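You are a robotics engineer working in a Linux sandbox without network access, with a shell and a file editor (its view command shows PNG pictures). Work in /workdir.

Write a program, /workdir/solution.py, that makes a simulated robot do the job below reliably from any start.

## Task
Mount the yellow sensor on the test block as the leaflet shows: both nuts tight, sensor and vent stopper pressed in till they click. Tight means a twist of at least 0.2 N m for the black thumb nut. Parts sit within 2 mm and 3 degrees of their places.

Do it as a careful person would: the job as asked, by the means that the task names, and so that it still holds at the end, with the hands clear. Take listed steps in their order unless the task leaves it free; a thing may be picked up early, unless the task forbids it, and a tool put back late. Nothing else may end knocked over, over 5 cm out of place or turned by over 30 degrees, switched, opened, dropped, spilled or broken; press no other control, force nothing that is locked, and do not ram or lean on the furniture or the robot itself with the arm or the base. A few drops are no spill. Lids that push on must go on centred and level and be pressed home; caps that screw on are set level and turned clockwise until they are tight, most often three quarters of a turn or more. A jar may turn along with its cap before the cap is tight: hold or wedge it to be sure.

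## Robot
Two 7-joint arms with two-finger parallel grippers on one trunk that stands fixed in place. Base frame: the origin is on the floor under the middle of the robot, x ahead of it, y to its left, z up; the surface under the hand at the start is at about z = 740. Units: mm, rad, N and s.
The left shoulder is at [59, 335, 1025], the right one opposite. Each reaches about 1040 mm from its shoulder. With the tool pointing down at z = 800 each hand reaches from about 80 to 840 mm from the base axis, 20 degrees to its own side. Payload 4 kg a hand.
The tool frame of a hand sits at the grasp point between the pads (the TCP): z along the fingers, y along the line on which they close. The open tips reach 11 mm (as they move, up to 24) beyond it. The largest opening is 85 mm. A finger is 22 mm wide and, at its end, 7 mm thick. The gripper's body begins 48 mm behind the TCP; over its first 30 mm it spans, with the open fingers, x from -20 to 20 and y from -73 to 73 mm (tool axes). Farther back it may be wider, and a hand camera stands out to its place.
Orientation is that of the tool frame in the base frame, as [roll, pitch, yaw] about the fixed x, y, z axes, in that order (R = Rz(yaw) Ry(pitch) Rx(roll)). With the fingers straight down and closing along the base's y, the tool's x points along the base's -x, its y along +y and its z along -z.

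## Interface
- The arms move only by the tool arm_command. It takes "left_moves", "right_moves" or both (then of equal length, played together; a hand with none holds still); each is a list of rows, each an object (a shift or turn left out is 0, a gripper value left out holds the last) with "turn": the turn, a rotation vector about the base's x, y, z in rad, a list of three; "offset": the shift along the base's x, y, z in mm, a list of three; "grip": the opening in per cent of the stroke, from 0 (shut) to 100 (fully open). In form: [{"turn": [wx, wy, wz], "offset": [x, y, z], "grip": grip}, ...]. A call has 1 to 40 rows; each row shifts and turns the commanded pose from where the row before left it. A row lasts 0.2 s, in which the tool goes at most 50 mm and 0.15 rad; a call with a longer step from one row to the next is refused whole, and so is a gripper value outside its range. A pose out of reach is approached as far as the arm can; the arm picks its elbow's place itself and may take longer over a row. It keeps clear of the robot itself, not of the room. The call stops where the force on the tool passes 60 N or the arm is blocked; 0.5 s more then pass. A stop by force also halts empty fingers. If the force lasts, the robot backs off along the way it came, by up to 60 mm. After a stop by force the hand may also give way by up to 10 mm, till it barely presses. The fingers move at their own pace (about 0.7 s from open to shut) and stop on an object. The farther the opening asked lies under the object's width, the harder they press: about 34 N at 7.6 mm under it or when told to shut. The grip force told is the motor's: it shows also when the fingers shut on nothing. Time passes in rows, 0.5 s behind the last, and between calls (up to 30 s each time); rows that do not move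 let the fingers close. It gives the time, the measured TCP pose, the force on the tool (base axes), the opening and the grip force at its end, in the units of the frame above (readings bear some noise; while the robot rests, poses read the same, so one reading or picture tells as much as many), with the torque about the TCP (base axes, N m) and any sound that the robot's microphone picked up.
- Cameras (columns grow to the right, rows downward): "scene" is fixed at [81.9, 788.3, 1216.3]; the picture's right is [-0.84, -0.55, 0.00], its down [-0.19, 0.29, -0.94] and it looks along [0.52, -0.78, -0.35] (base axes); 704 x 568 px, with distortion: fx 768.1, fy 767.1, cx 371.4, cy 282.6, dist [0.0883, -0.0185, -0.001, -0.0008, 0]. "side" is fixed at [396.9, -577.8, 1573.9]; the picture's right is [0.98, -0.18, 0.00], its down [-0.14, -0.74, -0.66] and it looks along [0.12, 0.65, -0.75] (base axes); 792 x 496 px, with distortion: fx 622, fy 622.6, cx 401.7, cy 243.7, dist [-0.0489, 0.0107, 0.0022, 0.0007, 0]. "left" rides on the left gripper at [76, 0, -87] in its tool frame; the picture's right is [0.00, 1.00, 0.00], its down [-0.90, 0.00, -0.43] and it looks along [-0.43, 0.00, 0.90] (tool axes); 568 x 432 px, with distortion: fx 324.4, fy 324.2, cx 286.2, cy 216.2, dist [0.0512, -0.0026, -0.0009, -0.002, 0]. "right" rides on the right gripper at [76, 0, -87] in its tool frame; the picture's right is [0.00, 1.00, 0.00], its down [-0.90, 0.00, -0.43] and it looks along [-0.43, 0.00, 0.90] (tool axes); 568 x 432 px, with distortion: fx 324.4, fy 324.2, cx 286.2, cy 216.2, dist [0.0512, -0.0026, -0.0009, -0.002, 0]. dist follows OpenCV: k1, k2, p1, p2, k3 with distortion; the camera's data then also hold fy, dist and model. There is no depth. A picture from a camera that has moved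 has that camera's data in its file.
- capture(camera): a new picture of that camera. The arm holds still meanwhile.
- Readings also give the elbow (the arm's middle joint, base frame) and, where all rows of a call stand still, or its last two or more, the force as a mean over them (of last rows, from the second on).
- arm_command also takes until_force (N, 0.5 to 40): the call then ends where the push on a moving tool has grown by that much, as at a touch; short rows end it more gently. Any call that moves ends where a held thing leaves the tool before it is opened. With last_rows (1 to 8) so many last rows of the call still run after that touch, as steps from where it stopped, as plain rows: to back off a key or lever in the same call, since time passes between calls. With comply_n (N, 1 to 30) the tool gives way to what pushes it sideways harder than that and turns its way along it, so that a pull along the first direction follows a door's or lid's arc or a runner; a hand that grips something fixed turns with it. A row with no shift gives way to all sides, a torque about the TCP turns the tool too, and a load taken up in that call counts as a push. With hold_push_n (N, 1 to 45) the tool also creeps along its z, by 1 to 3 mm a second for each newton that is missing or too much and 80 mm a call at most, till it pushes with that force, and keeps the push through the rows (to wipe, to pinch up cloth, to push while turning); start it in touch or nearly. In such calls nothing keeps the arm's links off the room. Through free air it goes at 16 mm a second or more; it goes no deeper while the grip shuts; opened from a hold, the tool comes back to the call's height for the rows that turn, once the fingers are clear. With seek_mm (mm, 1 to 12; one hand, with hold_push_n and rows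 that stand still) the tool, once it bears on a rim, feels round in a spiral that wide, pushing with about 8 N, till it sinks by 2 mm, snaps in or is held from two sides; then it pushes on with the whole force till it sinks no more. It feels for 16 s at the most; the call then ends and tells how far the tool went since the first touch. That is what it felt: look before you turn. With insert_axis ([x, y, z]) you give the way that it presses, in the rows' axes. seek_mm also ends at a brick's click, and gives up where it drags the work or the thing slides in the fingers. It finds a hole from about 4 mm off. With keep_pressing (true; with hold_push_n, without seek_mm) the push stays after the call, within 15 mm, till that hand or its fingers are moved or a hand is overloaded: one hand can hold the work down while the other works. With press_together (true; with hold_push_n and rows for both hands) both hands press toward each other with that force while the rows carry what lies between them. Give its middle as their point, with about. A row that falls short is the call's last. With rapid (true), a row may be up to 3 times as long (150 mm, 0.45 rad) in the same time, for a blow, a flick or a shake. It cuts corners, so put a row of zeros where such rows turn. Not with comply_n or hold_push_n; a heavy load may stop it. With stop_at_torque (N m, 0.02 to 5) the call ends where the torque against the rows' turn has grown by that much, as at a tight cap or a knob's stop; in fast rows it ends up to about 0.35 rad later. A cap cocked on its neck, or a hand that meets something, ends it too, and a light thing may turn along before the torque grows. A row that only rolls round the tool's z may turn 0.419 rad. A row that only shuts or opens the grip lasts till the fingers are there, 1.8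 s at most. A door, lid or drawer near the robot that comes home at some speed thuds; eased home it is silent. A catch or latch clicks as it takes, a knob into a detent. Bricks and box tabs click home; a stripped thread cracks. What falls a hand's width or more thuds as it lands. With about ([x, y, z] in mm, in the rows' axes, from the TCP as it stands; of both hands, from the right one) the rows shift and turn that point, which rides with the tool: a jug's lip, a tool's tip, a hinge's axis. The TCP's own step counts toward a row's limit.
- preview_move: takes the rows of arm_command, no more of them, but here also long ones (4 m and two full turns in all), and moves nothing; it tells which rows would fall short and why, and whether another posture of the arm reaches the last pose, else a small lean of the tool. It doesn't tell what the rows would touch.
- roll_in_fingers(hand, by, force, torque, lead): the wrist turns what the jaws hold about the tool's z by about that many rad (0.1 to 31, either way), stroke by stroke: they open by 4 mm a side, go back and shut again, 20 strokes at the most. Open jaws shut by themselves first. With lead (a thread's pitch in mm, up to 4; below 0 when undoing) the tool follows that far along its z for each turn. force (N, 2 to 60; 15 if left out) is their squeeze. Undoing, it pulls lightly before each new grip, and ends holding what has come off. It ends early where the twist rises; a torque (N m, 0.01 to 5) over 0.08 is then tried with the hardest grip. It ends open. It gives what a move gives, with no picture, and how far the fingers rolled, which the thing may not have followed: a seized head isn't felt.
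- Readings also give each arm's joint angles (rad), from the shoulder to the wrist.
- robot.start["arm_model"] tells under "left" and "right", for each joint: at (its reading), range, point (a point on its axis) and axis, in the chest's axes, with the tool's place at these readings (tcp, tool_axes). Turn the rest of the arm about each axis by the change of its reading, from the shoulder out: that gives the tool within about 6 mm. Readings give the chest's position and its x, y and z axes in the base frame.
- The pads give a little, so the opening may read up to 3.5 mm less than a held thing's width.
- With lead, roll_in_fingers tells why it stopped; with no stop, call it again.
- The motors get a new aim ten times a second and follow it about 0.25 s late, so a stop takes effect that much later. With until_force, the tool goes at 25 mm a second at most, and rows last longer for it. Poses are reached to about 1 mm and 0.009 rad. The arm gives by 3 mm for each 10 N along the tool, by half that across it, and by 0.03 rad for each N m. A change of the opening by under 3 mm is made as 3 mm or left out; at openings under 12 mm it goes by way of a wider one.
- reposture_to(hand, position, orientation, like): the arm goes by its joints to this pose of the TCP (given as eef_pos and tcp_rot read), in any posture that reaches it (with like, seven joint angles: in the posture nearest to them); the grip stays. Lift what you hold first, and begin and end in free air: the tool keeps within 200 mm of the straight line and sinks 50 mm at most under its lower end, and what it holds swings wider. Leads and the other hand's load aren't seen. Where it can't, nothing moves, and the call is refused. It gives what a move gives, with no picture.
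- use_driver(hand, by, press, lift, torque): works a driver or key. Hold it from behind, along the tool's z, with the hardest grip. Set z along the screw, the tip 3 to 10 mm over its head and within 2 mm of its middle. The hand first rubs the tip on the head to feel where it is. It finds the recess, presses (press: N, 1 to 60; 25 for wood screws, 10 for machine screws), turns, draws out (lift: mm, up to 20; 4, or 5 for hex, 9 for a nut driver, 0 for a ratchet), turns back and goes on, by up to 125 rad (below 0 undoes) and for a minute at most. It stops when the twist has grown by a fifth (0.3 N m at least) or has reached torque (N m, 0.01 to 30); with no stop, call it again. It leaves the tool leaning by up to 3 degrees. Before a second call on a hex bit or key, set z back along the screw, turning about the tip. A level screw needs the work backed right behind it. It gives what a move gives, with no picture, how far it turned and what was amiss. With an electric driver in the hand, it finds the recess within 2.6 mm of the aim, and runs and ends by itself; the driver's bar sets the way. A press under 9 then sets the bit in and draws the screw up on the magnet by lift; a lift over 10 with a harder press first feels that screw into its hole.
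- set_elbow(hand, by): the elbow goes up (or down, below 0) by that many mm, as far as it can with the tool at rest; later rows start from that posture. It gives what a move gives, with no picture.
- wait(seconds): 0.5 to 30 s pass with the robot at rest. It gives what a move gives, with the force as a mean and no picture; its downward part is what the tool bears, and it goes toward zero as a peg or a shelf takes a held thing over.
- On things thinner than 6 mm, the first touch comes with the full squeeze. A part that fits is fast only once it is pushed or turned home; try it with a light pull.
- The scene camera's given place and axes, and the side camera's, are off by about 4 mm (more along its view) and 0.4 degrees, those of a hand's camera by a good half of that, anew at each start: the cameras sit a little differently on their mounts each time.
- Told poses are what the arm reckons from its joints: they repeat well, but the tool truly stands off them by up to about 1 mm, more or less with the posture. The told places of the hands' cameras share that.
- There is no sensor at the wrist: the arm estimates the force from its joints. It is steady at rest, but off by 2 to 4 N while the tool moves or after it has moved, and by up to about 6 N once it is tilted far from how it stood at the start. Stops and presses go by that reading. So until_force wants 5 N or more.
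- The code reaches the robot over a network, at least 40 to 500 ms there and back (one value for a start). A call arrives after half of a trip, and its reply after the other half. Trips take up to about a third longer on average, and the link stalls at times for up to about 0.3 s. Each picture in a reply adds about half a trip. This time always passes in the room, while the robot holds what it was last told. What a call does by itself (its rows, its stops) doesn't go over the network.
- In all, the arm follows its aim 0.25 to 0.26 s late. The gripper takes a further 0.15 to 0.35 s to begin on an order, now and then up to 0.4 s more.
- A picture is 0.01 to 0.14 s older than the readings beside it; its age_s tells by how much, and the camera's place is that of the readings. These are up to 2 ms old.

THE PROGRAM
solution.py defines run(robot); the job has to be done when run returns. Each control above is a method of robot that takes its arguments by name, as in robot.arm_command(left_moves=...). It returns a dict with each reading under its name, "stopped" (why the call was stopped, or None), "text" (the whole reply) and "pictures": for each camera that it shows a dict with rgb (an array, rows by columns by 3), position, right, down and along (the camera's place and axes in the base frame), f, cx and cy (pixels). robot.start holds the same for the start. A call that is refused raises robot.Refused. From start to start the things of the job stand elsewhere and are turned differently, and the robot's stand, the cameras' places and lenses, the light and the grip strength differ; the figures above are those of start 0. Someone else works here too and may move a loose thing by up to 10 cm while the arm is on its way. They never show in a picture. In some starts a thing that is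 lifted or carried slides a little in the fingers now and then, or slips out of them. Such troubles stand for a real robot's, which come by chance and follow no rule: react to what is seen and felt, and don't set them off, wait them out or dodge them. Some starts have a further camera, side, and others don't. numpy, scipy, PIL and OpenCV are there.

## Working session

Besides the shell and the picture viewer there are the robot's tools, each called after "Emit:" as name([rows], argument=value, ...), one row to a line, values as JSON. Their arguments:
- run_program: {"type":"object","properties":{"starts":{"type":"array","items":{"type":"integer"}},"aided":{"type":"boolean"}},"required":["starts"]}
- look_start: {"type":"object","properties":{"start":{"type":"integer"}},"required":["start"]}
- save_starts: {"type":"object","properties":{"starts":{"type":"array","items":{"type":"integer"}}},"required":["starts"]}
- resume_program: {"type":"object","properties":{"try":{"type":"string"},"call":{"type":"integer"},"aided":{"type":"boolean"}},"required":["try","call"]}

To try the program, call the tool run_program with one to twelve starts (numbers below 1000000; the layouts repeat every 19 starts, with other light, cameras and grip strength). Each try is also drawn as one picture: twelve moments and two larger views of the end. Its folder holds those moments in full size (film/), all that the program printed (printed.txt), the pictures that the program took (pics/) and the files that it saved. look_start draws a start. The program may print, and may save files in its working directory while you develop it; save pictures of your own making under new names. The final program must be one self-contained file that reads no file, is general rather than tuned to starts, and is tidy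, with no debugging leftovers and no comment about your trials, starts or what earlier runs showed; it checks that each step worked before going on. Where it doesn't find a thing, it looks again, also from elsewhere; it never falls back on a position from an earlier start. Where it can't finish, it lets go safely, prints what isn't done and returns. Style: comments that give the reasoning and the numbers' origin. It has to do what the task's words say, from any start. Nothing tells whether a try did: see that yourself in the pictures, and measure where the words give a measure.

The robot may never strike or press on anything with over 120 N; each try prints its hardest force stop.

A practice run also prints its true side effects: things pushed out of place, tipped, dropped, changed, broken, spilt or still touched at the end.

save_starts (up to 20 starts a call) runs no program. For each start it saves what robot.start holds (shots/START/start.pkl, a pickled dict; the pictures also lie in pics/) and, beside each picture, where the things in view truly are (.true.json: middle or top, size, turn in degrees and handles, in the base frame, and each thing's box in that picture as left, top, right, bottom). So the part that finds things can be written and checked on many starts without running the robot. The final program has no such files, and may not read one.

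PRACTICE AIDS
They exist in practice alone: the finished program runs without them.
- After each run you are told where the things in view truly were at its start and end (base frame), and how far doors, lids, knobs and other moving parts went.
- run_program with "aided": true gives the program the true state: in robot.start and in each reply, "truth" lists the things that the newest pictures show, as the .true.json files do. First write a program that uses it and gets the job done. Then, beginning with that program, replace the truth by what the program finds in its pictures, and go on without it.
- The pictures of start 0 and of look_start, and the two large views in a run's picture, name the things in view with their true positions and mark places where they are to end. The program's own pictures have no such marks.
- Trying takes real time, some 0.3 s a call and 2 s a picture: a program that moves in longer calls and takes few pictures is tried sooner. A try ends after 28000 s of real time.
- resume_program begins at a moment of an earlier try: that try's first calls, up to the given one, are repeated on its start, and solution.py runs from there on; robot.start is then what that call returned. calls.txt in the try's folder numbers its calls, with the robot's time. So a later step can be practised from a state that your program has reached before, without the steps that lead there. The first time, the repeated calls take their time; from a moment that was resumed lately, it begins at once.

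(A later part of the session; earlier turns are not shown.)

```bash
cd /workdir; cat p3_hand.py; cat p4_bench.py
```

```text
# ---------------------------------------------------------------------------- the arms

def tool_pose(at, yaw, lean=(0, 0, 0)):
    """The fingers turned from DOWN by yaw, then leant by a level rotation vector."""
    return frame(turn(lean) @ turn(yaw * UP) @ DOWN, at)


def yaw_and_lean(pose):
    lean = unit(np.cross(-UP, pose[:3, 2])) * angle_between(-UP, pose[:3, 2])
    upright = turn(-lean) @ pose[:3, :3] @ DOWN.T
    return np.arctan2(upright[1, 0], upright[0, 0]), lean


def percent(opening):
    return float(np.clip(100 * opening / FULL_OPENING, 0, 100))


class Dropped(Exception):
    """The held thing has slipped out of the fingers."""


class Hand:
    """One arm with its gripper and camera."""

    def __init__(self, robot, side):
        self.robot, self.side = robot, side
        self.sign = 1 if side == 'left' else -1
        model = robot.start['arm_model'][side]
        shoulder, elbow, wrist = np.array(model['point'])[[1, 3, 5]]
        self.shoulder = shoulder + robot.start['chest position']
        self.links = norm(elbow - shoulder), norm(wrist - elbow), norm(model['tcp'] - wrist)
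        self.roll_sign = -np.sign(np.array(model['tool_axes'])[2] @ model['axis'][6])
        self.mount_error = np.eye(4)            # of its camera, until calibrated
        self.block = None                       # the block as this arm's readings place it
        self.held = None                        # a Thing with its pose in the tool frame
        self.heard_click = False
        self.note(robot.start)

    def note(self, reply, aim=None):
        """Take in the readings. Rows add to the commanded pose, from which the arm stands off
        by up to 0.7 mm, anew after each move; so the commanded pose is tracked, not the arm's."""
        self.pose = frame(Rotation.from_euler('xyz', reply[self.side + '_tcp_rot']).as_matrix(),
                          reply[self.side + '_eef_pos'])
        self.opening = reply[self.side + '_width']
        self.squeeze = reply[self.side + '_grasp_force']
        self.force = np.array(reply[self.side + '_contact_force'])
        self.joints = reply[self.side + '_joint angles']
        self.heard_click |= 'snap' in str(reply.get('heard'))
        self.aim = self.pose
        if aim is not None:
            miss, twist = (self.pose - aim)[:3, 3], turn_of(self.pose @ inv(aim))
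            if norm(miss) < 2.5 and norm(twist) < 0.02:
                self.aim = frame(turn(0.25 * twist) @ aim[:3, :3], aim[:3, 3] + 0.25 * miss)
        return reply

    def posture(self, pose):
        """For the elbow up: how far the wrist is from the shoulder, its bend and its roll."""
        upper, fore, hand = self.links
        span = pose[:3, 3] - hand * pose[:3, 2] - self.shoulder
        stretch, way = norm(span), unit(span)
        along = (upper ** 2 - fore ** 2 + stretch ** 2) / (2 * stretch)
        elbow = along * way + np.sqrt(max(upper ** 2 - along ** 2, 0)) * unit(UP - way * way[2])
        x, y, z = unit(span - elbow) @ pose[:3, :3]
        return stretch, np.arccos(z), self.roll_sign * np.arctan2(y, x)

    def strain(self, pose):
        """0 for an easy pose, 1 and more for one that is out of reach or near a singular one."""
        stretch, bend, _ = self.posture(pose)
        straight = sum(self.links[:2])
        return max((stretch - straight + 50) / 41, (430 - stretch) / 80, (0.6 - bend) / 0.3, (bend - 1.7) / 0.25, 0)

    def path(self, start, goal, step, roll):
        """Poses from start to goal, at most step mm apart. The hand turns the way round that
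        keeps the last joint, now at roll, between its stops. Returns the joint's new angle, too."""
        (yaw0, lean0), (yaw1, lean1) = yaw_and_lean(start), yaw_and_lean(goal)
        ways = []
        for spin in wrap(yaw1 - yaw0) + np.array([0, 2 * np.pi, -2 * np.pi]):
            count = int(max(norm((goal - start)[:3, 3]) / step, (abs(spin) + norm(lean1 - lean0)) / 0.14)) + 1
            poses = [tool_pose((start + share * (goal - start))[:3, 3], yaw0 + share * spin, lean0 + share * (lean1 - lean0))
                     for share in np.linspace(0, 1, count + 1)]
            rolls = np.unwrap([roll] + [self.posture(pose)[2] for pose in poses])
            ways.append((abs(rolls[-1]) + 0.08 * abs(spin), poses[1:], rolls[-1]))
        return min(ways, key=lambda way: way[0])[1:]

    def rows(self, poses):
        return [{'offset': (b - a)[:3, 3].tolist(), 'turn': turn_of(b @ inv(a)).tolist()}
                for a, b in zip([self.aim] + poses, poses)]

    def command(self, rows, aim=None, **options):
        reply = self.note(self.robot.arm_command(**{self.side + '_moves': rows}, **options), aim)
        # Holding, the fingers press with 16 N or more; they tell 0 once the thing is gone.
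        if self.held and ('left the tool' in (reply['stopped'] or '') or self.squeeze < 6):
            raise Dropped
        return reply

    def move(self, *goals, step=35, grip=None, **options):
        """Straight to each goal in turn. Tells whether it got to the last one."""
        poses, roll = [], self.joints[6]
        for start, goal in zip((self.aim,) + goals, goals):
            leg, roll = self.path(start, goal, step, roll)
            poses += leg
        for first in range(0, len(poses), 40):
            some = poses[first:first + 40]
            rows = self.rows(some)
            if grip is not None:
                rows[0]['grip'] = percent(grip)
            if self.command(rows, some[-1], **options)['stopped']:
                self.aim = self.pose
                return False
        return norm((self.pose - goals[-1])[:3, 3]) < 3 and norm(turn_of(self.pose @ inv(goals[-1]))) < 0.03

    def lower(self, goal, step=2):
        """Straight down to the goal or to the first touch: 8 N is twice the error of the force
        reading, and less than a push fit needs. Tells by how much it is over the goal."""
        if not self.move(goal, step=step, until_force=8):
            self.aim = shifted(goal, (self.pose - goal)[2, 3] * UP)     # the commanded pose stays on its line
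        return (self.pose - goal)[2, 3]

    def rise(self, height, step=10):
        self.move(shifted(self.aim, height * UP), step=step)

    def reposture(self, goal):
        """By the joints to the goal, into the posture that this program reckons with: shoulder
        forward, elbow up. From other postures, straight moves run into the joints' stops."""
        try:
            self.note(self.robot.reposture_to(
                hand=self.side, position=goal[:3, 3].tolist(),
                orientation=Rotation.from_matrix(goal[:3, :3]).as_euler('xyz').tolist(),
                like=[0, 0.3, 0, 1.5, 0, 1.3, float(self.posture(goal)[2])]), goal)
        except self.robot.Refused:
            self.move(goal)

    def grip(self, opening):
        return self.command([{'grip': percent(opening)}], self.aim)

    def look(self):
        return View(self.robot.capture(camera=self.side)['pictures'][self.side], self.opening, self.mount_error)


# ---------------------------------------------------------------------------- holds

# Where the pads close on a thing, in its own frame: along which axis, how wide it is there, the
# point between them, how far the tips should reach beyond that point, and a cost for choosing.
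# The first grip of each thing leaves it free to go into its seat. The others are for things that
# lie in a tight spot or the wrong way up.
Grip = collections.namedtuple('Grip', 'axis width middle depth cost')
X, Y, Z = np.eye(3)
GRIPS = {RING: [Grip(Y, 50.6, (0, 0, 5), 3.5, 0)],
         FLANGE: [Grip(Y, 22.8, (0, 0, 22), 9, 0), Grip(Y, 55, (0, 0, 3), 8, 0.7)],
         CLAMP: [Grip(Y, 30, (3, 0, 12), 8, 0), Grip(Z, 18.2, (2, 0, 9.1), 9, 0.3), Grip(X, 33.7, (5.9, 0, 13), 9, 0.9)],
         NUT: [Grip(Y, 25.6, (0, 0, 11), 6, 0), Grip(Y, 25.6, (0, 0, 8), 6, 0.3)],
         SENSOR: [Grip(Y, 32, (0, 0, 31), 9, 0), Grip(Z, 79.7, (0, 0, 24), 12, 0.7)],
         STOPPER: [Grip(Y, 17.8, (0, 0, 10), 7.5, 0), Grip(Y, 17.8, (0, 0, 4), 6, 0.3), Grip(Z, 28, (0, 0, 2), 7, 0.7)]}
# pose is the thing's in the tool frame; points are those of the open hand.
Hold = collections.namedtuple('Hold', 'cost pose width opening points suits_seat')


def hand_points(opening):
    return np.vstack([finger_points(opening), HAND_POINTS])


@functools.lru_cache(maxsize=None)
def holds(shape, *ups):
    """The ways to hold a thing, cheapest first, that keep the hand off the surface under it and
    lean by 60 degrees at most. ups are its upward directions (in its own frame) where it is
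    picked up and, if it is to be turned over, where it is put down."""
    ups, found = np.array(ups), []
    # The tips stay 1.5 over the surface; a thing that is turned over may fall the last 3 mm.
    floors = np.array([1.5 - shape.depth(up) - 3 * (up @ ups[0] < 0.9) for up in ups])
    spins_freely = shape.symmetric and np.abs(ups[:, 2]).min() > 0.99
    for grip in GRIPS[shape]:
        first = grip is GRIPS[shape][0]
        opening = min(grip.width + 8, FULL_OPENING)
        points = hand_points(opening)
        for side, pitch, roll in itertools.product((1,) if spins_freely else (1, -1), np.arange(48) * np.pi / 24,
                                                   (0, 0.14, -0.14) if shape.lying and first else (0,)):
            square = np.array([np.roll(grip.axis, -1), side * grip.axis, side * np.roll(grip.axis, 1)]).T
            axes = turn(roll * Z) @ square @ turn(pitch * Y)
            slopes = ups @ axes
            if slopes[:, 2].max() > -0.48:
                continue
            for aside in (0, 3, -3, 6, -6):     # off the pads' middle
                sag = 10 * np.abs(slopes[:, 0]) - aside * slopes[:, 0] + (opening / 2 + 7) * np.abs(slopes[:, 1])
                depth = min(grip.depth, *(ups @ grip.middle - floors - sag) / -slopes[:, 2])
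                tool = frame(axes, grip.middle + axes @ [aside, 0, depth - tip_length(grip.width)])
                body = apply(tool, points)
                if depth < 2 or shape.solid(body).min() < 2 or (body[points[:, 2] < -25] @ ups.T < floors + 5).any():
                    continue
                # Upright things are set in place straight. A lying one is taken with a lean toward
                # its top, so that the hand is at least 30 degrees over the level, camera up, when it stands.
                straight = axes[2, 2] < -0.45 and axes[2, 0] > 0 if shape.lying else axes[2, 2] < -0.999
                cost = grip.cost + np.arccos(np.minimum(-slopes[:, 2], 1)).mean() + 2 * abs(roll) + abs(aside) / 15 \
                    + 0.6 * (1 - depth / grip.depth)
                found.append(Hold(cost, inv(tool), grip.width, opening, points, straight and first and roll == aside == 0))
    return sorted(found, key=lambda hold: hold.cost)


def holds_for(shape, *ups):
    return holds(shape, *[tuple(up.round(3)) for up in ups])


# ---------------------------------------------------------------------------- the bench

class Trouble(Exception):
    """A step that can't be done."""


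WANTED = {STAND: 1, SENSOR: 1, RING: 1, FLANGE: 1, CLAMP: 2, STOPPER: 1, NUT: 2}     # from the leaflet
MOUNT_SLACK = [1.5, 1.5, 2.6, 0.004, 0.004, 0.004]      # a good half of 4 mm and 0.4 degrees
OPEN_HAND = hand_points(FULL_OPENING)
# A hand takes the thing with a hold at the pose pick, and lets go of it at the pose place.
# stage is the thing as it will then rest on the table, or None if it goes to its seat.
Plan = collections.namedtuple('Plan', 'cost hand hold thing pick place stage', defaults=[None] * 4)
RELAY = 1.5         # the cost of putting a thing down on the way; a pose at the arm's limit costs 1


def cheapest(options):
    return sorted(options, key=lambda option: option[0])


def camera_at(point, distance, yaw, lean=(0, 0, 0)):
    """The tool's pose that puts the point in the middle of its picture."""
    axes = tool_pose((0, 0, 0), yaw, lean)[:3, :3]
    return frame(axes, point - axes @ apply(CAMERA_MOUNT, (0, 0, distance)))


def remounted(mount, x):
    return mount @ frame(turn(x[3:6]), x[:3])


def mount_from_pads(views):
    """How the camera sits on its hand, from where the open pads show in its pictures. Their edges
    lie close together, so the fit is begun from many guesses; the right one gets over 0.9."""
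    fits = []
    for guess in sorted(itertools.product((-4, -2, 0, 2, 4), (-4, -2, 0, 2, 4), (-6, -3, 0, 3, 6)), key=norm):
        x, support = solve(lambda x: [(view, view.told @ remounted(frame(at=guess), x), Thing(OPEN_PADS, view.tool), ())
                                      for view in views], MOUNT_SLACK, (8, 6, 4, 2))
        fits.append((-support, remounted(frame(at=guess), x)))
        if support > 0.85:
            break
    return cheapest(fits)[0][1]


class Bench:
    """What is known of the bench, and the ways of the hands over it."""

    def __init__(self, robot):
        self.robot = robot
        self.hands = [Hand(robot, side) for side in ('left', 'right')]
        self.block = None
        self.loose = []
        self.mounted = []                       # on the block, with poses in the block's frame
        self.first_views = []                   # (hand, view) from before anything was touched
        self.bare = np.zeros(MAP.shape[:2], bool)
        self.seen = np.zeros(MAP.shape[:2], bool)
        self.clutter = np.zeros(MAP.shape[:2])  # the height of whatever else stands there

    def block_of(self, hand):
        return hand.block or self.block

    def table(self, hand):
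        return self.block_of(hand).bottom if self.block else TABLE

    def fixed(self, hand):
        """The block and what is mounted on it."""
        block = self.block_of(hand)
        return [block] + [Thing(thing.shape, block.pose @ thing.pose) for thing in self.mounted] if block else []

    def count(self, shape):
        return sum(thing.shape is shape for thing in self.loose + self.mounted)

    def clutter_at(self, points):
        cells = np.clip(((points[:, :2] - MAP[0, 0]) / CELL).astype(int), 0, np.array(MAP.shape[:2]) - 1)
        return self.clutter[cells[:, 0], cells[:, 1]]

    def clearance(self, hand, pose, points, things):
        """The least gap between these points of the hand and the things, the clutter and (tips aside) the table."""
        placed = apply(pose, points)
        clutter = self.clutter_at(placed)
        gaps = (placed[:, 2] - self.table(hand) - clutter)[(clutter > 0) | (points[:, 2] < -25)]
        return min([gaps.min()] + [thing.distance(placed).min() for thing in things])

    # ------------------------------------------------------------------------ moving about

    @staticmethod
    def parking(hand):
        """Out on its own side, beyond the other hand's work."""
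        return tool_pose((380, hand.sign * 480, 1020), hand.sign * np.pi / 2)

    def park(self, hand):
        if norm((hand.pose - self.parking(hand))[:3, 3]) > 5:
            self.fly(hand, self.parking(hand))

    def travel(self, hand, goal, opening=None):
< truncated lines 297-335 >
...ight, at that yaw and at that distance as the arm's
        reach and the things around allow. From 180 mm a pixel is 0.55 mm."""
        outward = np.cross(unit((point - hand.shoulder) * (1, 1, 0)), UP)
        options = []
        for spin, lean, back in itertools.product((0, np.pi / 2, -np.pi / 2, np.pi), np.arange(6) * 0.13, (0, 40, 80)):
            pose = camera_at(point, distance + back, yaw + spin, lean * outward)
            options.append((5 * max(hand.strain(pose) - 0.8, 0) + lean + abs(spin) / 2 + back / 100, pose))
        for _, pose in cheapest(options):
            if self.clearance(hand, pose, OPEN_HAND, self.fixed(hand) + self.loose) > 15:
                self.travel(hand, pose, FULL_OPENING)
                break
        return hand.look()

    def survey(self):
        """Find the block, calibrate the cameras, then find the parts. Three pictures a hand cover
        the bench: each takes in about 600 mm of x and 250 mm of y."""
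        for hand in self.hands:
            hand.reposture(self.parking(hand))
        for hand in self.hands:
            for y in (330, 150, -30):
                self.travel(hand, tool_pose((600, hand.sign * y, 1000), hand.sign * np.pi / 2), FULL_OPENING)
                self.first_views.append((hand, hand.look()))
            hand.mount_error = mount_from_pads([view for _, view in self.first_views[-3:]])
        views = list(self.first_views)
        blocks = []
        for hand, view in views:
            view.camera = view.told @ hand.mount_error
            blocks += [block for block in detect(view, BLOCK, TABLE, []) if view.shows(block.cloud).mean() > 0.6]
        if not blocks:
            raise Trouble('the test block was not found')
        self.block = best_of(blocks)
        for hand in self.hands[::-1]:
            self.calibrate(hand)
        for hand, view in views:
            view.camera = view.told @ hand.mount_error
            for shape in WANTED:
                self.loose += detect(view, shape, self.table(hand), self.fixed(hand) + self.loose)
            self.map_table(hand, view)
        for thing in sorted(self.loose, key=lambda thing: thing.support):
            if self.count(thing.shape) > WANTED[thing.shape]:
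                self.loose.remove(thing)
        self.map_clutter()
        say('survey', [(t.shape.name[-5:], round(t.support, 2)) for t in self.loose if t.support < 0.65], [s.name for s in WANTED if self.count(s) < WANTED[s]])  #DEV

    def calibrate(self, hand):
        """Find how the camera sits on this hand, and the block's place by this arm's readings,
        from the open pads and from four views of the bare block that differ as much as may be."""
        leans = [0.3 * np.array([np.cos(a), np.sin(a), 0]) for a in np.arange(8) * np.pi / 4]
        poses = [camera_at(self.block.middle, distance, yaw, lean * scale) for yaw in np.arange(8) * np.pi / 4
                 for lean in leans for distance, scale in ((220, 1), (260, 1.7))]
        poses = [pose for pose in poses if hand.strain(pose) < 0.7 and abs(hand.posture(pose)[2]) < 2.8
                 and angle_between((pose @ CAMERA_MOUNT)[:3, 2], -UP) < 0.75]
        chosen = poses[:1]
        while 0 < len(chosen) < 4:
            chosen.append(max(poses, key=lambda pose: min(
                norm(turn_of(pose @ inv(other))) + 2 * angle_between(pose[:3, 2], other[:3, 2]) for other in chosen)))
        views = []
        for pose in sorted(chosen, key=lambda pose: abs(hand.posture(pose)[2] - hand.joints[6])):
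            self.travel(hand, pose)
            views.append(hand.look())
        if not views:
            return
        self.first_views += [(hand, view) for view in views]
        block = best_of(settle(view, [self.block], 8, ()) for view in views)

        def scene(x):
            """x: the camera on its mount, the block, and each view's own error of the arm."""
            cameras = [view.told @ remounted(hand.mount_error, x) for view in views]
            return [(view, camera, Thing(OPEN_PADS, view.tool), ()) for view, camera in zip(views, cameras)] \
                + [(view, shifted(camera, error), nudged(block, x[6:12]), ())
                   for view, camera, error in zip(views, cameras, x[12:].reshape(-1, 3))]

        x, support = solve(scene, MOUNT_SLACK + [3, 3, 3, 0.002, 0.002, 0.02] + [0.2] * 3 * len(views), (6, 4, 3, 2, 2))
        say(hand.side, 'calibrated', round(support, 2), x[:3], x[3:6] * 1e3, 'block', nudged(block, x[6:12]).middle)  #DEV
        if support > SURE:
            hand.mount_error = remounted(hand.mount_error, x)
            hand.block = self.block = nudged(block, x[6:12])

    def map_table(self, hand, view):
        bare, shown = from_above(view, (view.colours['table'] & (view.clear > 0), view.clear), self.table(hand))
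        self.bare |= bare > 0.5
        self.seen |= shown > 0.5

    def map_clutter(self):
        """Whatever covers the table and is no known thing is clutter. Its height is unknown:
        take it to rise at 55 degrees from 20 mm at its rim, as the leaflet does."""
        covered = self.seen & ~self.bare
        for thing in [self.block] + self.loose:
            covered &= thing.distance(map_at(TABLE + 8)) > 25
        covered = cv2.morphologyEx(covered.astype(np.uint8), cv2.MORPH_OPEN, np.ones((7, 7), np.uint8))
        self.clutter = covered * (20 + 1.43 * CELL * cv2.distanceTransform(covered, cv2.DIST_L2, 3))

    def levelled(self, hand, thing):
        """The thing set down on the table or the block, if it was seen within 2.5 mm of that."""
        gap = min((thing.bottom - self.table(hand) - level for level in (0, HEIGHTS[BLOCK])), key=abs)
        return Thing(thing.shape, shifted(thing.pose, -gap * (abs(gap) < 2.5) * UP), thing.support)

    def check(self, hand, thing, yaw):
        """Look closely at a loose thing, and put right what is known of it and of those round it.
        Someone may have moved them: those that are not there are struck out and looked for."""
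        view = self.look_at(hand, thing.middle, yaw)
        for other in [thing] + thing.near(self.loose, 90):
            if other is thing or view.shows(other.cloud).mean() > 0.95:
                level = self.levelled(hand, other)
                guesses = [nudged(level, np.r_[0, 0, 0, a * UP]) for a in other.shape.yaws(other.way, 48)]
                fitted = settle(view, guesses, 6, other.near(self.fixed(hand) + self.loose, 90))
                if fitted.support < 0.55 or norm(fitted.middle - other.middle) > 2.5: say('  refit', other.shape.name, round(fitted.support, 2), fitted.middle - other.middle)  #DEV
                if fitted.support > 0.5:
                    other.pose, other.support = fitted.pose, fitted.support
                elif other is thing or fitted.support < 0.35:
                    self.loose.remove(other)
                    if other.shape is STAND:
                        self.loose += detect(view, STAND, self.table(hand), self.fixed(hand) + self.loose)[:1]
                    else:
                        self.search(other.shape, other.middle)
                        return

    def examine(self, shape, point):
        """Look at the point from two sides; if a thing of that shape lies there, enter it."""
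        hand = min(self.hands, key=lambda hand: norm(hand.shoulder - point))
        views = [self.look_at(hand, point, side * hand.sign * np.pi / 2) for side in (1, -1)]
        thing = recognise(views, shape, point, self.table(hand),
                          [other for other in self.fixed(hand) if other.distance(point) < 60])
        say('  examine', shape.name, point, thing and (round(thing.support, 2), np.degrees(np.arccos(min(thing.up[2], 1))).round(), true_err(thing)), tru(shape))  #DEV
        if not thing or thing.near(self.fixed(hand)[1:] + self.loose, 1):
            return False
        self.loose.append(self.levelled(hand, thing))
        return True

    def search(self, shape, near):
        """Find a thing that has fallen, was moved or was missed. The first pictures are taken
        again, those that show the place near first, and compared; then the bench's ends are seen."""
        round_it = near + [(x, y, 0) for x in range(-100, 101, 25) for y in range(-100, 101, 25)]
        stations = [(hand, before.tool, before) for hand, before in sorted(
            self.first_views, key=lambda pair: -pair[1].shows(round_it).mean())]
        stations += [(hand, tool_pose((x, hand.sign * 420, 1000), -hand.sign * np.pi / 2), None)
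                     for hand in self.hands for x in (450, 700)]
        tried = []
        for hand, pose, before in stations:
            self.travel(hand, pose, FULL_OPENING)
            view, (block, *known) = hand.look(), self.fixed(hand) + self.loose
            points = [np.array([x, y, TABLE + 10]) for x, y, _ in spot(view, shape, self.table(hand), [block] + known)]
            points += changes(view, before, shape, block, known) if before else []
            for point in sorted(points, key=lambda point: norm((point - near)[:2])):
                if all(norm(point - other) > 10 for other in tried) and len(tried) < 12:
                    tried.append(point)
                    if self.examine(shape, point):
                        return
        raise Trouble(f'the {shape.name} was not found')

    # ------------------------------------------------------------------------ choosing grasps

    def best_pose(self, hand, thing, hold, things):
        """The cost of that hold on the thing (inf if it can't be had), and the hand's pose for it."""
        options = []
        for spin in np.arange(24 if thing.shape.symmetric and abs(thing.up[2]) > 0.99 else 1) * np.pi / 12:
            pose = thing.pose @ frame(turn(spin * UP)) @ inv(hold.pose)
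            strain = max(hand.strain(pose), hand.strain(shifted(pose, 70 * UP)))
            if strain < 1:
                roll = hand.posture(pose)[2]
                options.append((strain ** 2 + max(abs(roll) - 2.5, 0) + 0.03 * abs(roll - hand.joints[6]), pose))
        best, things = (np.inf, None), thing.near(things, 170)
        for cost, pose in cheapest(options):
            if cost < best[0]:
                gap = self.clearance(hand, pose, hold.points, things)
                if gap > 0:
                    best = cheapest([best, (cost + max(8 - gap, 0) ** 2 / 20, pose)])[0]
        return best

    def picks(self, thing, some_holds, others):
        """The ten best ways to pick the thing up with one of these holds."""
        found = []
        for hold, hand in itertools.product(some_holds, self.hands):
            if len(found) == 10 and hold.cost > found[-1].cost:
                break
            cost, pose = self.best_pose(hand, thing, hold, others)
            if cost < np.inf:
                cost += hold.cost + 0.2 * (norm(hand.pose[:3, 3] - thing.middle) > 150)
                found = cheapest(found + [Plan(cost, hand, hold, thing, pose)])[:10]
        return found

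    def seatings(self, shape, up, seat, others):
        """The ways to bring a thing that lies with that direction up into its seat."""
        found = []
        for hold, hand in itertools.product(holds_for(shape, up), self.hands):
            if hold.suits_seat and hand.block:
                cost, pose = self.best_pose(hand, Thing(shape, shifted(hand.block.pose @ seat, 4 * UP)), hold, others)
                if cost < np.inf:
                    found.append(Plan(cost + hold.cost, hand, hold, place=pose))
        return found

    def stages(self, thing):
        """Bare spots in easy reach of both hands at which to put the thing down, with their costs."""
        room = CELL * cv2.distanceTransform(self.bare.astype(np.uint8), cv2.DIST_L2, 3)
        spots = []
        for cell in itertools.product(range(60, 150, 15), range(150, 480, 20)):
            place = np.r_[MAP[cell], TABLE + 10]
            gap = min([room[cell]] + [other.distance(place) for other in self.loose if other is not thing])
            if gap > 45:
                spots.append((max(100 - gap, 0) / 30 + norm(place - thing.middle) / 1000, place))
        return cheapest(spots)[:25]

    def plan(self, thing, seat):
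        """Which hand takes the thing, how, and where to. It goes to its seat (in the block's frame)
        if one hold serves both ends well. Else it goes to a stage from which one does, and on the
        way it is turned toward the right way up. With no seat it is only moved aside."""
        shape, plans = thing.shape, [Plan(np.inf, None, None)]
        others = self.fixed(self.hands[0]) + [other for other in self.loose if other is not thing]
        for way in self.seatings(shape, thing.up, seat, others) if seat is not None else ():
            plans += [way._replace(cost=way.cost + pick.cost - pick.hold.cost, thing=thing, pick=pick.pick)
                      for pick in self.picks(thing, [way.hold], others) if pick.hand is way.hand]
        for way in [way for way in shape.ways if way.handlings <= thing.way.handlings]:
            if seat is None:
                onward = []
            elif way.handlings:
                onward = [Plan(RELAY * way.handlings + hold.cost, hand, hold) for hand in self.hands for later in shape.ways
                          if later.handlings < way.handlings for hold in holds_for(shape, way.axes[2], later.axes[2])[:6]]
            else:
                onward = self.seatings(shape, way.axes[2], seat, others)
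            least = RELAY + min((plan.cost for plan in onward), default=0 if seat is None else np.inf)
            if least < cheapest(plans)[0].cost:
                plans += self.relays(thing, way, onward, others, least, cheapest(plans)[0].cost)
        best = cheapest(plans)[0]
        return best if best.cost < np.inf else None

    def relays(self, thing, way, onward, others, least, best):
        """Plans that put the thing down in that way, on stages from which one of the onward plans
        can take it. They cost `least` or more; the search ends once it can't beat the best by much."""
        plans, picks = [], self.picks(thing, holds_for(thing.shape, thing.up, way.axes[2]), others)
        for extra, spot_ in self.stages(thing) if picks else ():
            if best < least + extra + picks[0].cost + 0.3:
                break
            for yaw in thing.shape.yaws(way, 12):
                stage = thing.shape.resting(spot_, yaw, self.table(picks[0].hand), way)
                later = min((plan.cost + self.best_pose(plan.hand, stage, plan.hold, others)[0] for plan in onward), default=0)
                for pick in picks:
                    if pick.cost + RELAY + extra + later < best:
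                        cost, place = self.best_pose(pick.hand, stage, pick.hold, others)
                        plans.append(pick._replace(cost=pick.cost + RELAY + extra + later + cost, place=place, stage=stage))
                        best = min(best, plans[-1].cost)
        return plans
```

```bash
cd /workdir; cat p5_job.py; cat t_plan.py; cat lib.py
```

```text
# ---------------------------------------------------------------------------- the job

def seat_at(xy, z, yaw=0.0):
    return frame(turn(yaw * UP), (*xy, z))


# seat    the thing's final pose in the block's frame; the heights were found by touch
# proud   how far over that it stands before it is screwed or pressed home
# entry   the height over that at which it begins to meet what takes it
# slack   from so far over that it may be let go: the rest it falls, or is drawn or pressed
# feel    it goes over a stud or into a bore, and is felt in if it bears on the rim
Step = collections.namedtuple('Step', 'shape seat proud entry slack feel')
STEPS = ([Step(RING, seat_at(PORT, -3.3), 0, 3, 4.2, False), Step(FLANGE, seat_at(PORT, 4), 0, 3, 1.6, False)]
         + [Step(CLAMP, seat_at(stud, 0, yaw), 0, 30, 2, True) for stud, yaw in zip(STUDS, (-np.pi / 2, np.pi / 2))]
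         + [Step(NUT, seat_at(stud, 18), 7, 5, 1.5, True) for stud in STUDS]
         + [Step(SENSOR, seat_at(PORT, 34), 1, 15, 3, True), Step(STOPPER, seat_at(VENT, 0), 1, 11, 4, True)])


class Job(Bench):

    # ------------------------------------------------------------------------ fetching

    def fetch(self, shape, seat, near):
        """Take up a thing of that shape with a hold that suits the seat; return the plan for it.
        If one is missing, it is looked for near that point first."""
        looked = None
        for _ in range(20):
            while self.count(shape) < WANTED[shape]:
                self.search(shape, near)
            things = sorted([thing for thing in self.loose if thing.shape is shape],
                            key=lambda thing: self.block.distance(thing.middle))
            # If there is no room for the fingers, a part that lies in the way is moved first.
            choices = [(thing, seat) for thing in things] \
                + [(other, None) for other in things[0].near(self.loose, 45) if other.shape is not STAND]
            plan = next(filter(None, itertools.starmap(self.plan, choices)), None)
            if not plan:
                raise Trouble(f'the {shape.name} lies where no hand can take it')
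            if looked != (plan.hand, plan.thing):
                looked = plan.hand, plan.thing
                self.check(plan.hand, plan.thing, yaw_and_lean(plan.pick)[0])
                continue
            say(plan.thing.shape.name, plan.hand.side, round(plan.cost, 2), plan.thing.middle, round(plan.thing.support, 2), 'err', true_err(plan.thing), 'w', plan.hold.width, 'lean', np.degrees([norm(yaw_and_lean(p)[1]) for p in (plan.pick, plan.place)]).round(), 'stage', plan.stage and (plan.stage.middle[:2], plan.stage.way.handlings))  #DEV
            looked = None
            if self.pick(plan):
                if not plan.stage:
                    return plan
                self.put_down(plan)
        raise Trouble(f'the {shape.name} could not be picked up')

    def pick(self, plan):
        """Tells whether the thing is in the hand. If not, it is looked at anew."""
        hand, hold, thing = plan.hand, plan.hold, plan.thing
        across = plan.pick[:3, 1]
        above = shifted(plan.pick, 32 * unit(UP - across * across[2]))      # the pads pass it on both sides
        there = self.travel(hand, above, hold.opening) and hand.move(plan.pick, step=4, until_force=10)
        self.loose.remove(thing)
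        if there:
            hand.grip(hold.width - 4.5)         # gives 16 to 21 N
            say('  grip', hand.opening, hand.squeeze)  #DEV
            if hand.squeeze > 8 and hand.opening < hold.width + 2.5:
                # The pads centre the thing between them; along them it is off by what the arm was.
                miss = (hand.pose - plan.pick)[:3, 3] @ plan.pick[:3, :3] * (1, 0, 1)
                hand.held = Thing(thing.shape, shifted(hold.pose, -miss))
                hand.rise(8, step=4)
                return True
            hand.grip(hold.opening)
        say('  PICK FAILED', there, hand.opening, (hand.pose - plan.pick)[:3, 3], tru(thing.shape))  #DEV
        hand.move(above, step=10)
        self.search(thing.shape, thing.middle)
        return False

    @staticmethod
    def in_hand(hand, view):
        """Correct the held thing's pose from the picture. The pads keep it from turning, but it
        may have slid; that is taken to be so only if it fits the picture clearly better."""
        held, axes = Thing(hand.held.shape, view.tool @ hand.held.pose), view.tool[:3, :3]
        firm = fit([view], held, [1.5, 0.3, 0.6, 0.003, 0.003, 0.003], axes, reaches=(5, 3, 2, 2))
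        slid = best_of(fit([view], guess, [2, 0.3, 2, 0.003, 0.003, 0.003], axes)
                       for guess in [firm] + sweep([view], [held], 9 * axes.T[[0, 2]]))
        fitted = slid if slid.support > firm.support + 0.06 else firm
        say('  in hand', round(firm.support, 2), round(slid.support, 2), (fitted.middle - held.middle) @ axes, 'true', true_err(fitted), tru(held.shape))  #DEV
        hand.held = Thing(held.shape, inv(view.tool) @ fitted.pose, fitted.support)

    @staticmethod
    def aim_for(hand, target, planned):
        """The tool's pose that brings the held thing to the target, as near to the planned as may be."""
        if hand.held.shape.symmetric:
            (a, b), (c, d) = (inv(target) @ planned @ hand.held.pose)[:2, :2]
            target = target @ frame(turn(np.arctan2(c - b, a + d) * UP))
        return target @ inv(hand.held.pose)

    @staticmethod
    def let_go(hand):
        if hand.held:
            hand.held = None
            hand.grip(hand.opening + 10)
            hand.rise(20)

    def put_down(self, plan):
        """Put the held thing on its stage. If it was turned over, see how it has come to rest."""
        hand, stage = plan.hand, plan.stage
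        self.travel(hand, shifted(plan.place, 25 * UP))
        self.in_hand(hand, hand.look())
        goal = self.aim_for(hand, stage.pose, plan.place)
        room = apply(goal, finger_points(hand.opening))[:, 2].min() - stage.bottom
        hand.move(shifted(goal, (8 - min(room, 0)) * UP))
        hand.lower(shifted(goal, max(-1, -room) * UP))
        self.let_go(hand)
        if plan.thing.up @ stage.shape.ways[0].axes[2] > 0.99:
            self.loose.append(stage)
        elif not self.examine(stage.shape, stage.middle):
            self.search(stage.shape, stage.middle)

    # ------------------------------------------------------------------------ seating

    def block_in(self, hand, view, thing):
        """The block as this very picture has it: the arm's readings are off by up to 1 mm, by posture."""
        block = fit([view], hand.block, [0.7, 0.7, 0.3, 1e-4, 1e-4, 0.002], others=[thing] + self.fixed(hand)[1:])
        return block if block.support > SURE else hand.block

    def insert(self, plan, step):
        """Lower the held thing until it may be let go. If it won't go, look again from above."""
        hand, target = plan.hand, shifted(step.seat, step.proud * UP)
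        for _ in range(3):
            above = shifted(self.aim_for(hand, hand.block.pose @ target, plan.place), (step.entry + 12) * UP)
            if not self.travel(hand, above):
                return False
            view = hand.look()
            self.in_hand(hand, view)
            block = self.block_in(hand, view, Thing(step.shape, view.tool @ hand.held.pose))
            goal = self.aim_for(hand, block.pose @ target, plan.place)
            hand.move(shifted(goal, (step.entry + 3) * UP), step=10)
            short, before = hand.lower(shifted(goal, -2 * UP)) - 2, np.inf
            say('  lowered', (hand.pose - goal)[:3, 3], hand.force)  #DEV
            # The clamps' feet clear the flange by half a millimetre, and the arm lands up to 0.7 off.
            for _ in range(6 if step.shape is FLANGE else 0):
                if norm((hand.pose - goal)[:2, 3] @ block.pose[:2, :2] * (0.5, 1)) > 0.35:
                    hand.move(shifted(goal, (max(short, 0) + 2) * UP))
                    short = hand.lower(shifted(goal, -2 * UP)) - 2
                    say('  again', (hand.pose - goal)[:3, 3], hand.force)  #DEV
            while step.feel and step.slack < short < min(before - 1.5, step.entry + 4):
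                hand.command([{}] * 5, hold_push_n=10, seek_mm=3, insert_axis=[0, 0, -1])
                short, before = (hand.pose - goal)[2, 3], short
                say('  seek', (hand.pose - goal)[:3, 3], hand.force, (REC.last['stopped'] or '')[30:70])  #DEV
            if short <= step.slack:
                return True
            hand.rise(step.entry + 12 - short, step=4)
        return False

    def sits(self, hand, shape, seat, height=2.0):
        """Look, from a second side if need be, whether the thing is within 2 mm and 3 degrees of the seat."""
        yaw = yaw_and_lean(hand.pose)[0]
        for spin in (0, np.pi / 2):
            view = self.look_at(hand, apply(hand.block.pose @ seat, shape.middle), yaw + spin)
            block = self.block_in(hand, view, Thing(shape, hand.block.pose @ seat))
            others = [thing for thing in self.fixed(hand) if thing.shape is not shape or shape in (CLAMP, NUT)]
            thing = fit([view], Thing(shape, block.pose @ seat), [1.5, 1.5, height / 2, 0.02, 0.02, 0.1],
                        others=others, reaches=(5, 4, 3, 2, 2))
            miss = inv(seat) @ inv(block.pose) @ thing.pose
            twist = turn_of(miss) * (1, 1, not shape.symmetric)
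            say('  sits', round(thing.support, 2), miss[:3, 3], np.degrees(twist), tru(shape))  #DEV
            if thing.support > 0.5 and norm(miss[:2, 3]) < 2 and abs(miss[2, 3]) < height and norm(twist) < np.radians(3):
                return True
        say('NOT SEATED', shape.name, tru(shape))  #DEV
        return False

    def tighten(self, hand, step):
        """Screw the held nut down: about 7 turns at a pitch of 1 mm, 2 turns a call. It is tight
        when the twist, well over the 0.2 N m asked for, comes at once in a new call."""
        hand.held, tight = None, False
        for _ in range(8):
            reply = hand.note(self.robot.roll_in_fingers(hand=hand.side, by=31, force=15, torque=0.35, lead=1.0))
            say('  rolled', reply['fingers rolled'], (reply['stopped'] or '')[:30], reply.get('heard'), tru(NUT))  #DEV
            tight = 'twist' in (reply['stopped'] or '') and reply['fingers rolled'] < 0.3
            if tight:
                break
            # The hand has followed the nut down; with the tips 30 over the block they clear the flange's hub.
            height = hand.block.middle[2] + 30 + tip_length(GRIPS[NUT][0].width)
            hand.move(tool_pose((*hand.pose[:2, 3], height), yaw_and_lean(hand.pose)[0]), step=4)
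        hand.rise(20)
        if tight and not self.sits(hand, NUT, step.seat):
            raise Trouble('a thumb nut is tight before it is down on its clamp')
        return tight

    def press(self, hand, step):
        """Press the thing home from straight above with the shut fingers, harder till it clicks.
        Push fits take up to 30 N."""
        self.mounted.append(Thing(step.shape, step.seat))
        top = (0, 0, step.shape.wires[:, 2].max() + tip_length(0))
        options = []
        for other, yaw in itertools.product([other for other in self.hands if other.block], np.arange(12) * np.pi / 6):
            pose = tool_pose(apply(other.block.pose @ step.seat, top), yaw)
            options.append((other.strain(pose) ** 2 + 0.2 * (other is not hand)
                            + 0.05 * abs(other.posture(pose)[2] - other.joints[6])
                            + max(20 - self.clearance(other, pose, HAND_POINTS, self.fixed(other)), 0), other, pose))
        _, hand, pose = cheapest(options)[0]
        self.travel(hand, shifted(pose, 25 * UP), 0)
        hand.move(shifted(pose, 5 * UP), step=10)
        for force in (10, 24, 32, 40):
            if not any(other.heard_click for other in self.hands):
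                hand.command([{}] * 8, hold_push_n=force)
                say('  press', force, REC.last.get('heard'), (hand.pose - pose)[:3, 3], hand.force, tru(step.shape))  #DEV
        hand.rise(30)
        self.mounted.pop()
        if not any(other.heard_click for other in self.hands) or not self.sits(hand, step.shape, step.seat):
            raise Trouble(f'the {step.shape.name} has not clicked home')

    def mount(self, step):
        """One step of the leaflet. A thing that isn't in its seat afterwards is looked for and taken again."""
        near = apply(self.block.pose @ step.seat, step.shape.middle)
        for hand in self.hands:
            hand.heard_click = False
        for _ in range(8):
            try:
                plan = self.fetch(step.shape, step.seat, near)
                hand, near = plan.hand, apply(self.block.pose @ step.seat, step.shape.middle)
                if not self.insert(plan, step):
                    self.put_down(plan._replace(place=plan.pick, stage=plan.thing))
                    continue
            except Dropped:
                hand = next(hand for hand in self.hands if hand.held)
                near, shape, hand.held = apply(hand.pose, hand.held.middle), hand.held.shape, None
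                say('DROPPED', shape.name, (near - self.block.middle).round(), tru(shape))  #DEV
                hand.rise(50)
                if shape is not step.shape:
                    self.search(shape, near)
                # It may have fallen into its seat; a nut is then taken off again, to be held for turning.
                if shape is not step.shape or shape is NUT or not hand.block or self.block.distance(near) > 80:
                    continue
            if step.shape is NUT:
                done = self.tighten(hand, step)
            else:
                self.let_go(hand)
                done = self.sits(hand, step.shape, shifted(step.seat, step.proud * UP), 2 + 2 * step.proud)
                if done and step.proud:
                    self.press(hand, step)
            if done:
                self.mounted.append(Thing(step.shape, step.seat))
                return
        raise Trouble(f'the {step.shape.name} does not go into its place')

    def withdraw(self):
        """Set down what a hand still holds, right where it is, and take both hands clear."""
        for hand in self.hands:
            if hand.held:
                with contextlib.suppress(Dropped):
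                    hand.lower(shifted(hand.aim, (TABLE - hand.aim[2, 3]) * UP), step=4)
                self.let_go(hand)
        for hand in sorted(self.hands, key=lambda hand: hand.pose[2, 3]):
            self.park(hand)


def run(robot):
    job = Job(robot)
    try:
        job.survey()
        for step in STEPS:
            job.mount(step)
    except (Trouble, robot.Refused) as trouble:
        print(f'Stopped: {trouble}. Not mounted:', ', '.join(step.shape.name for step in STEPS[len(job.mounted):]))
    job.withdraw()
exec(open('lib.py').read()); exec(open('p4_bench.py').read())
from truth_all import truth
def say(*a): print(*a)
N={'centring ring':RING,'adapter flange':FLANGE,'claw clamp':CLAMP,'black thumb nut':NUT,'yellow sensor':SENSOR,'vent stopper':STOPPER,'sensor stand':STAND}
ST={1:(770,190),5:(770,140),10:(695,215),12:(720,190),15:(720,190),16:(720,190),17:(815,194),18:(770,190)}
def seat(xy,z,yaw=0): return frame(turn(yaw*UP),(*xy,z))
for s in map(int,sys.argv[1:]):
    class R: start=pickle.load(open(f'shots/{s}/start.pkl','rb'))
    b=Bench(R); T=[t for t in truth(s) if t['name'] in N]
    if s in ST: T.append(dict(name='sensor stand',centre=[*ST[s],0],yaw=-90))
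    for t in T:
        sh=N[t['name']]; yaw=np.radians(t['yaw']+(180 if sh is CLAMP else 90 if sh is STAND else 0)); c=np.array(t['centre'][:2],float)
        if sh.lying: c+=(5 if sh is SENSOR else 6)*np.array([np.cos(yaw),np.sin(yaw)])
        b.loose.append(Thing(sh,sh.resting(c,yaw,740)))
        if sh is STAND: b.block=Thing(BLOCK,frame(np.eye(3),(*(c-(140,125)),774)))
    for h in b.hands: h.block=b.block
    P=np.dstack([MAP,np.full(MAP.shape[:2],745)])
    b.bare=(b.block.distance(P)>0)&(MAP[...,0]>300)&(np.abs(MAP[...,1])<450)
    out=[];t0=time.time()
    for sh,se in ((RING,seat(PORT,-2.2)),(FLANGE,seat(PORT,5.3)),(CLAMP,seat(STUDS[0],0,-np.pi/2)),(CLAMP,seat(STUDS[1],0,np.pi/2)),(NUT,seat(STUDS[0],28)),(NUT,seat(STUDS[1],28)),(SENSOR,seat(PORT,35.3)),(STOPPER,seat(VENT,2))):
        th=[t for t in b.loose if t.shape is sh][0]; o=sh.name.split()[1][:3]+':'
        for k in range(3):
            p=b.plan(th,se)
            if not p: o+='NONE'; break
            o+=f'{p.hand.side[0]}{p.cost:.1f}'
            if not p.stage: break
            th.pose=p.stage.pose; o+='>'
        b.loose.remove(th); b.mounted.append(Thing(sh,shifted(se,-10*UP) if sh is NUT else se)); out.append(o)
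    print(s,f'{time.time()-t0:.0f}s',' '.join(out))
exec(open('/workdir/p1_model.py').read()+open('/workdir/p2_vision.py').read()+open('/workdir/p3_hand.py').read())
import pickle,json,sys,time,glob
cv2.setNumThreads(1)
np.set_printoptions(suppress=True,precision=2,linewidth=170)
def unpack(r):
    r=dict(r); r['pictures']={c:dict(p,rgb=cv2.imdecode(p['rgb'],1)) for c,p in r.get('pictures',{}).items()}; return r
def load(run): return pickle.load(open(f'/workdir/runs/{run}/log.pkl','rb'))
def draw(v,things,sc=3,crop=None,gamma=0.7,others=()):
    im=(255*(v.rgb[...,::-1]/255)**gamma).astype(np.uint8)
    im=cv2.resize(im,None,fx=sc,fy=sc,interpolation=cv2.INTER_CUBIC)
    for t in things:
        w=v.visible_wires(t,others)
        if len(w)==0: continue
        for p in v.project(v.outline(w,t.pose)[0]):
            cv2.circle(im,(int((p[0]+.5)*sc),int((p[1]+.5)*sc)),1,(255,0,255),-1)
    if crop: im=im[crop[1]*sc:crop[3]*sc,crop[0]*sc:crop[2]*sc]
    return im
```

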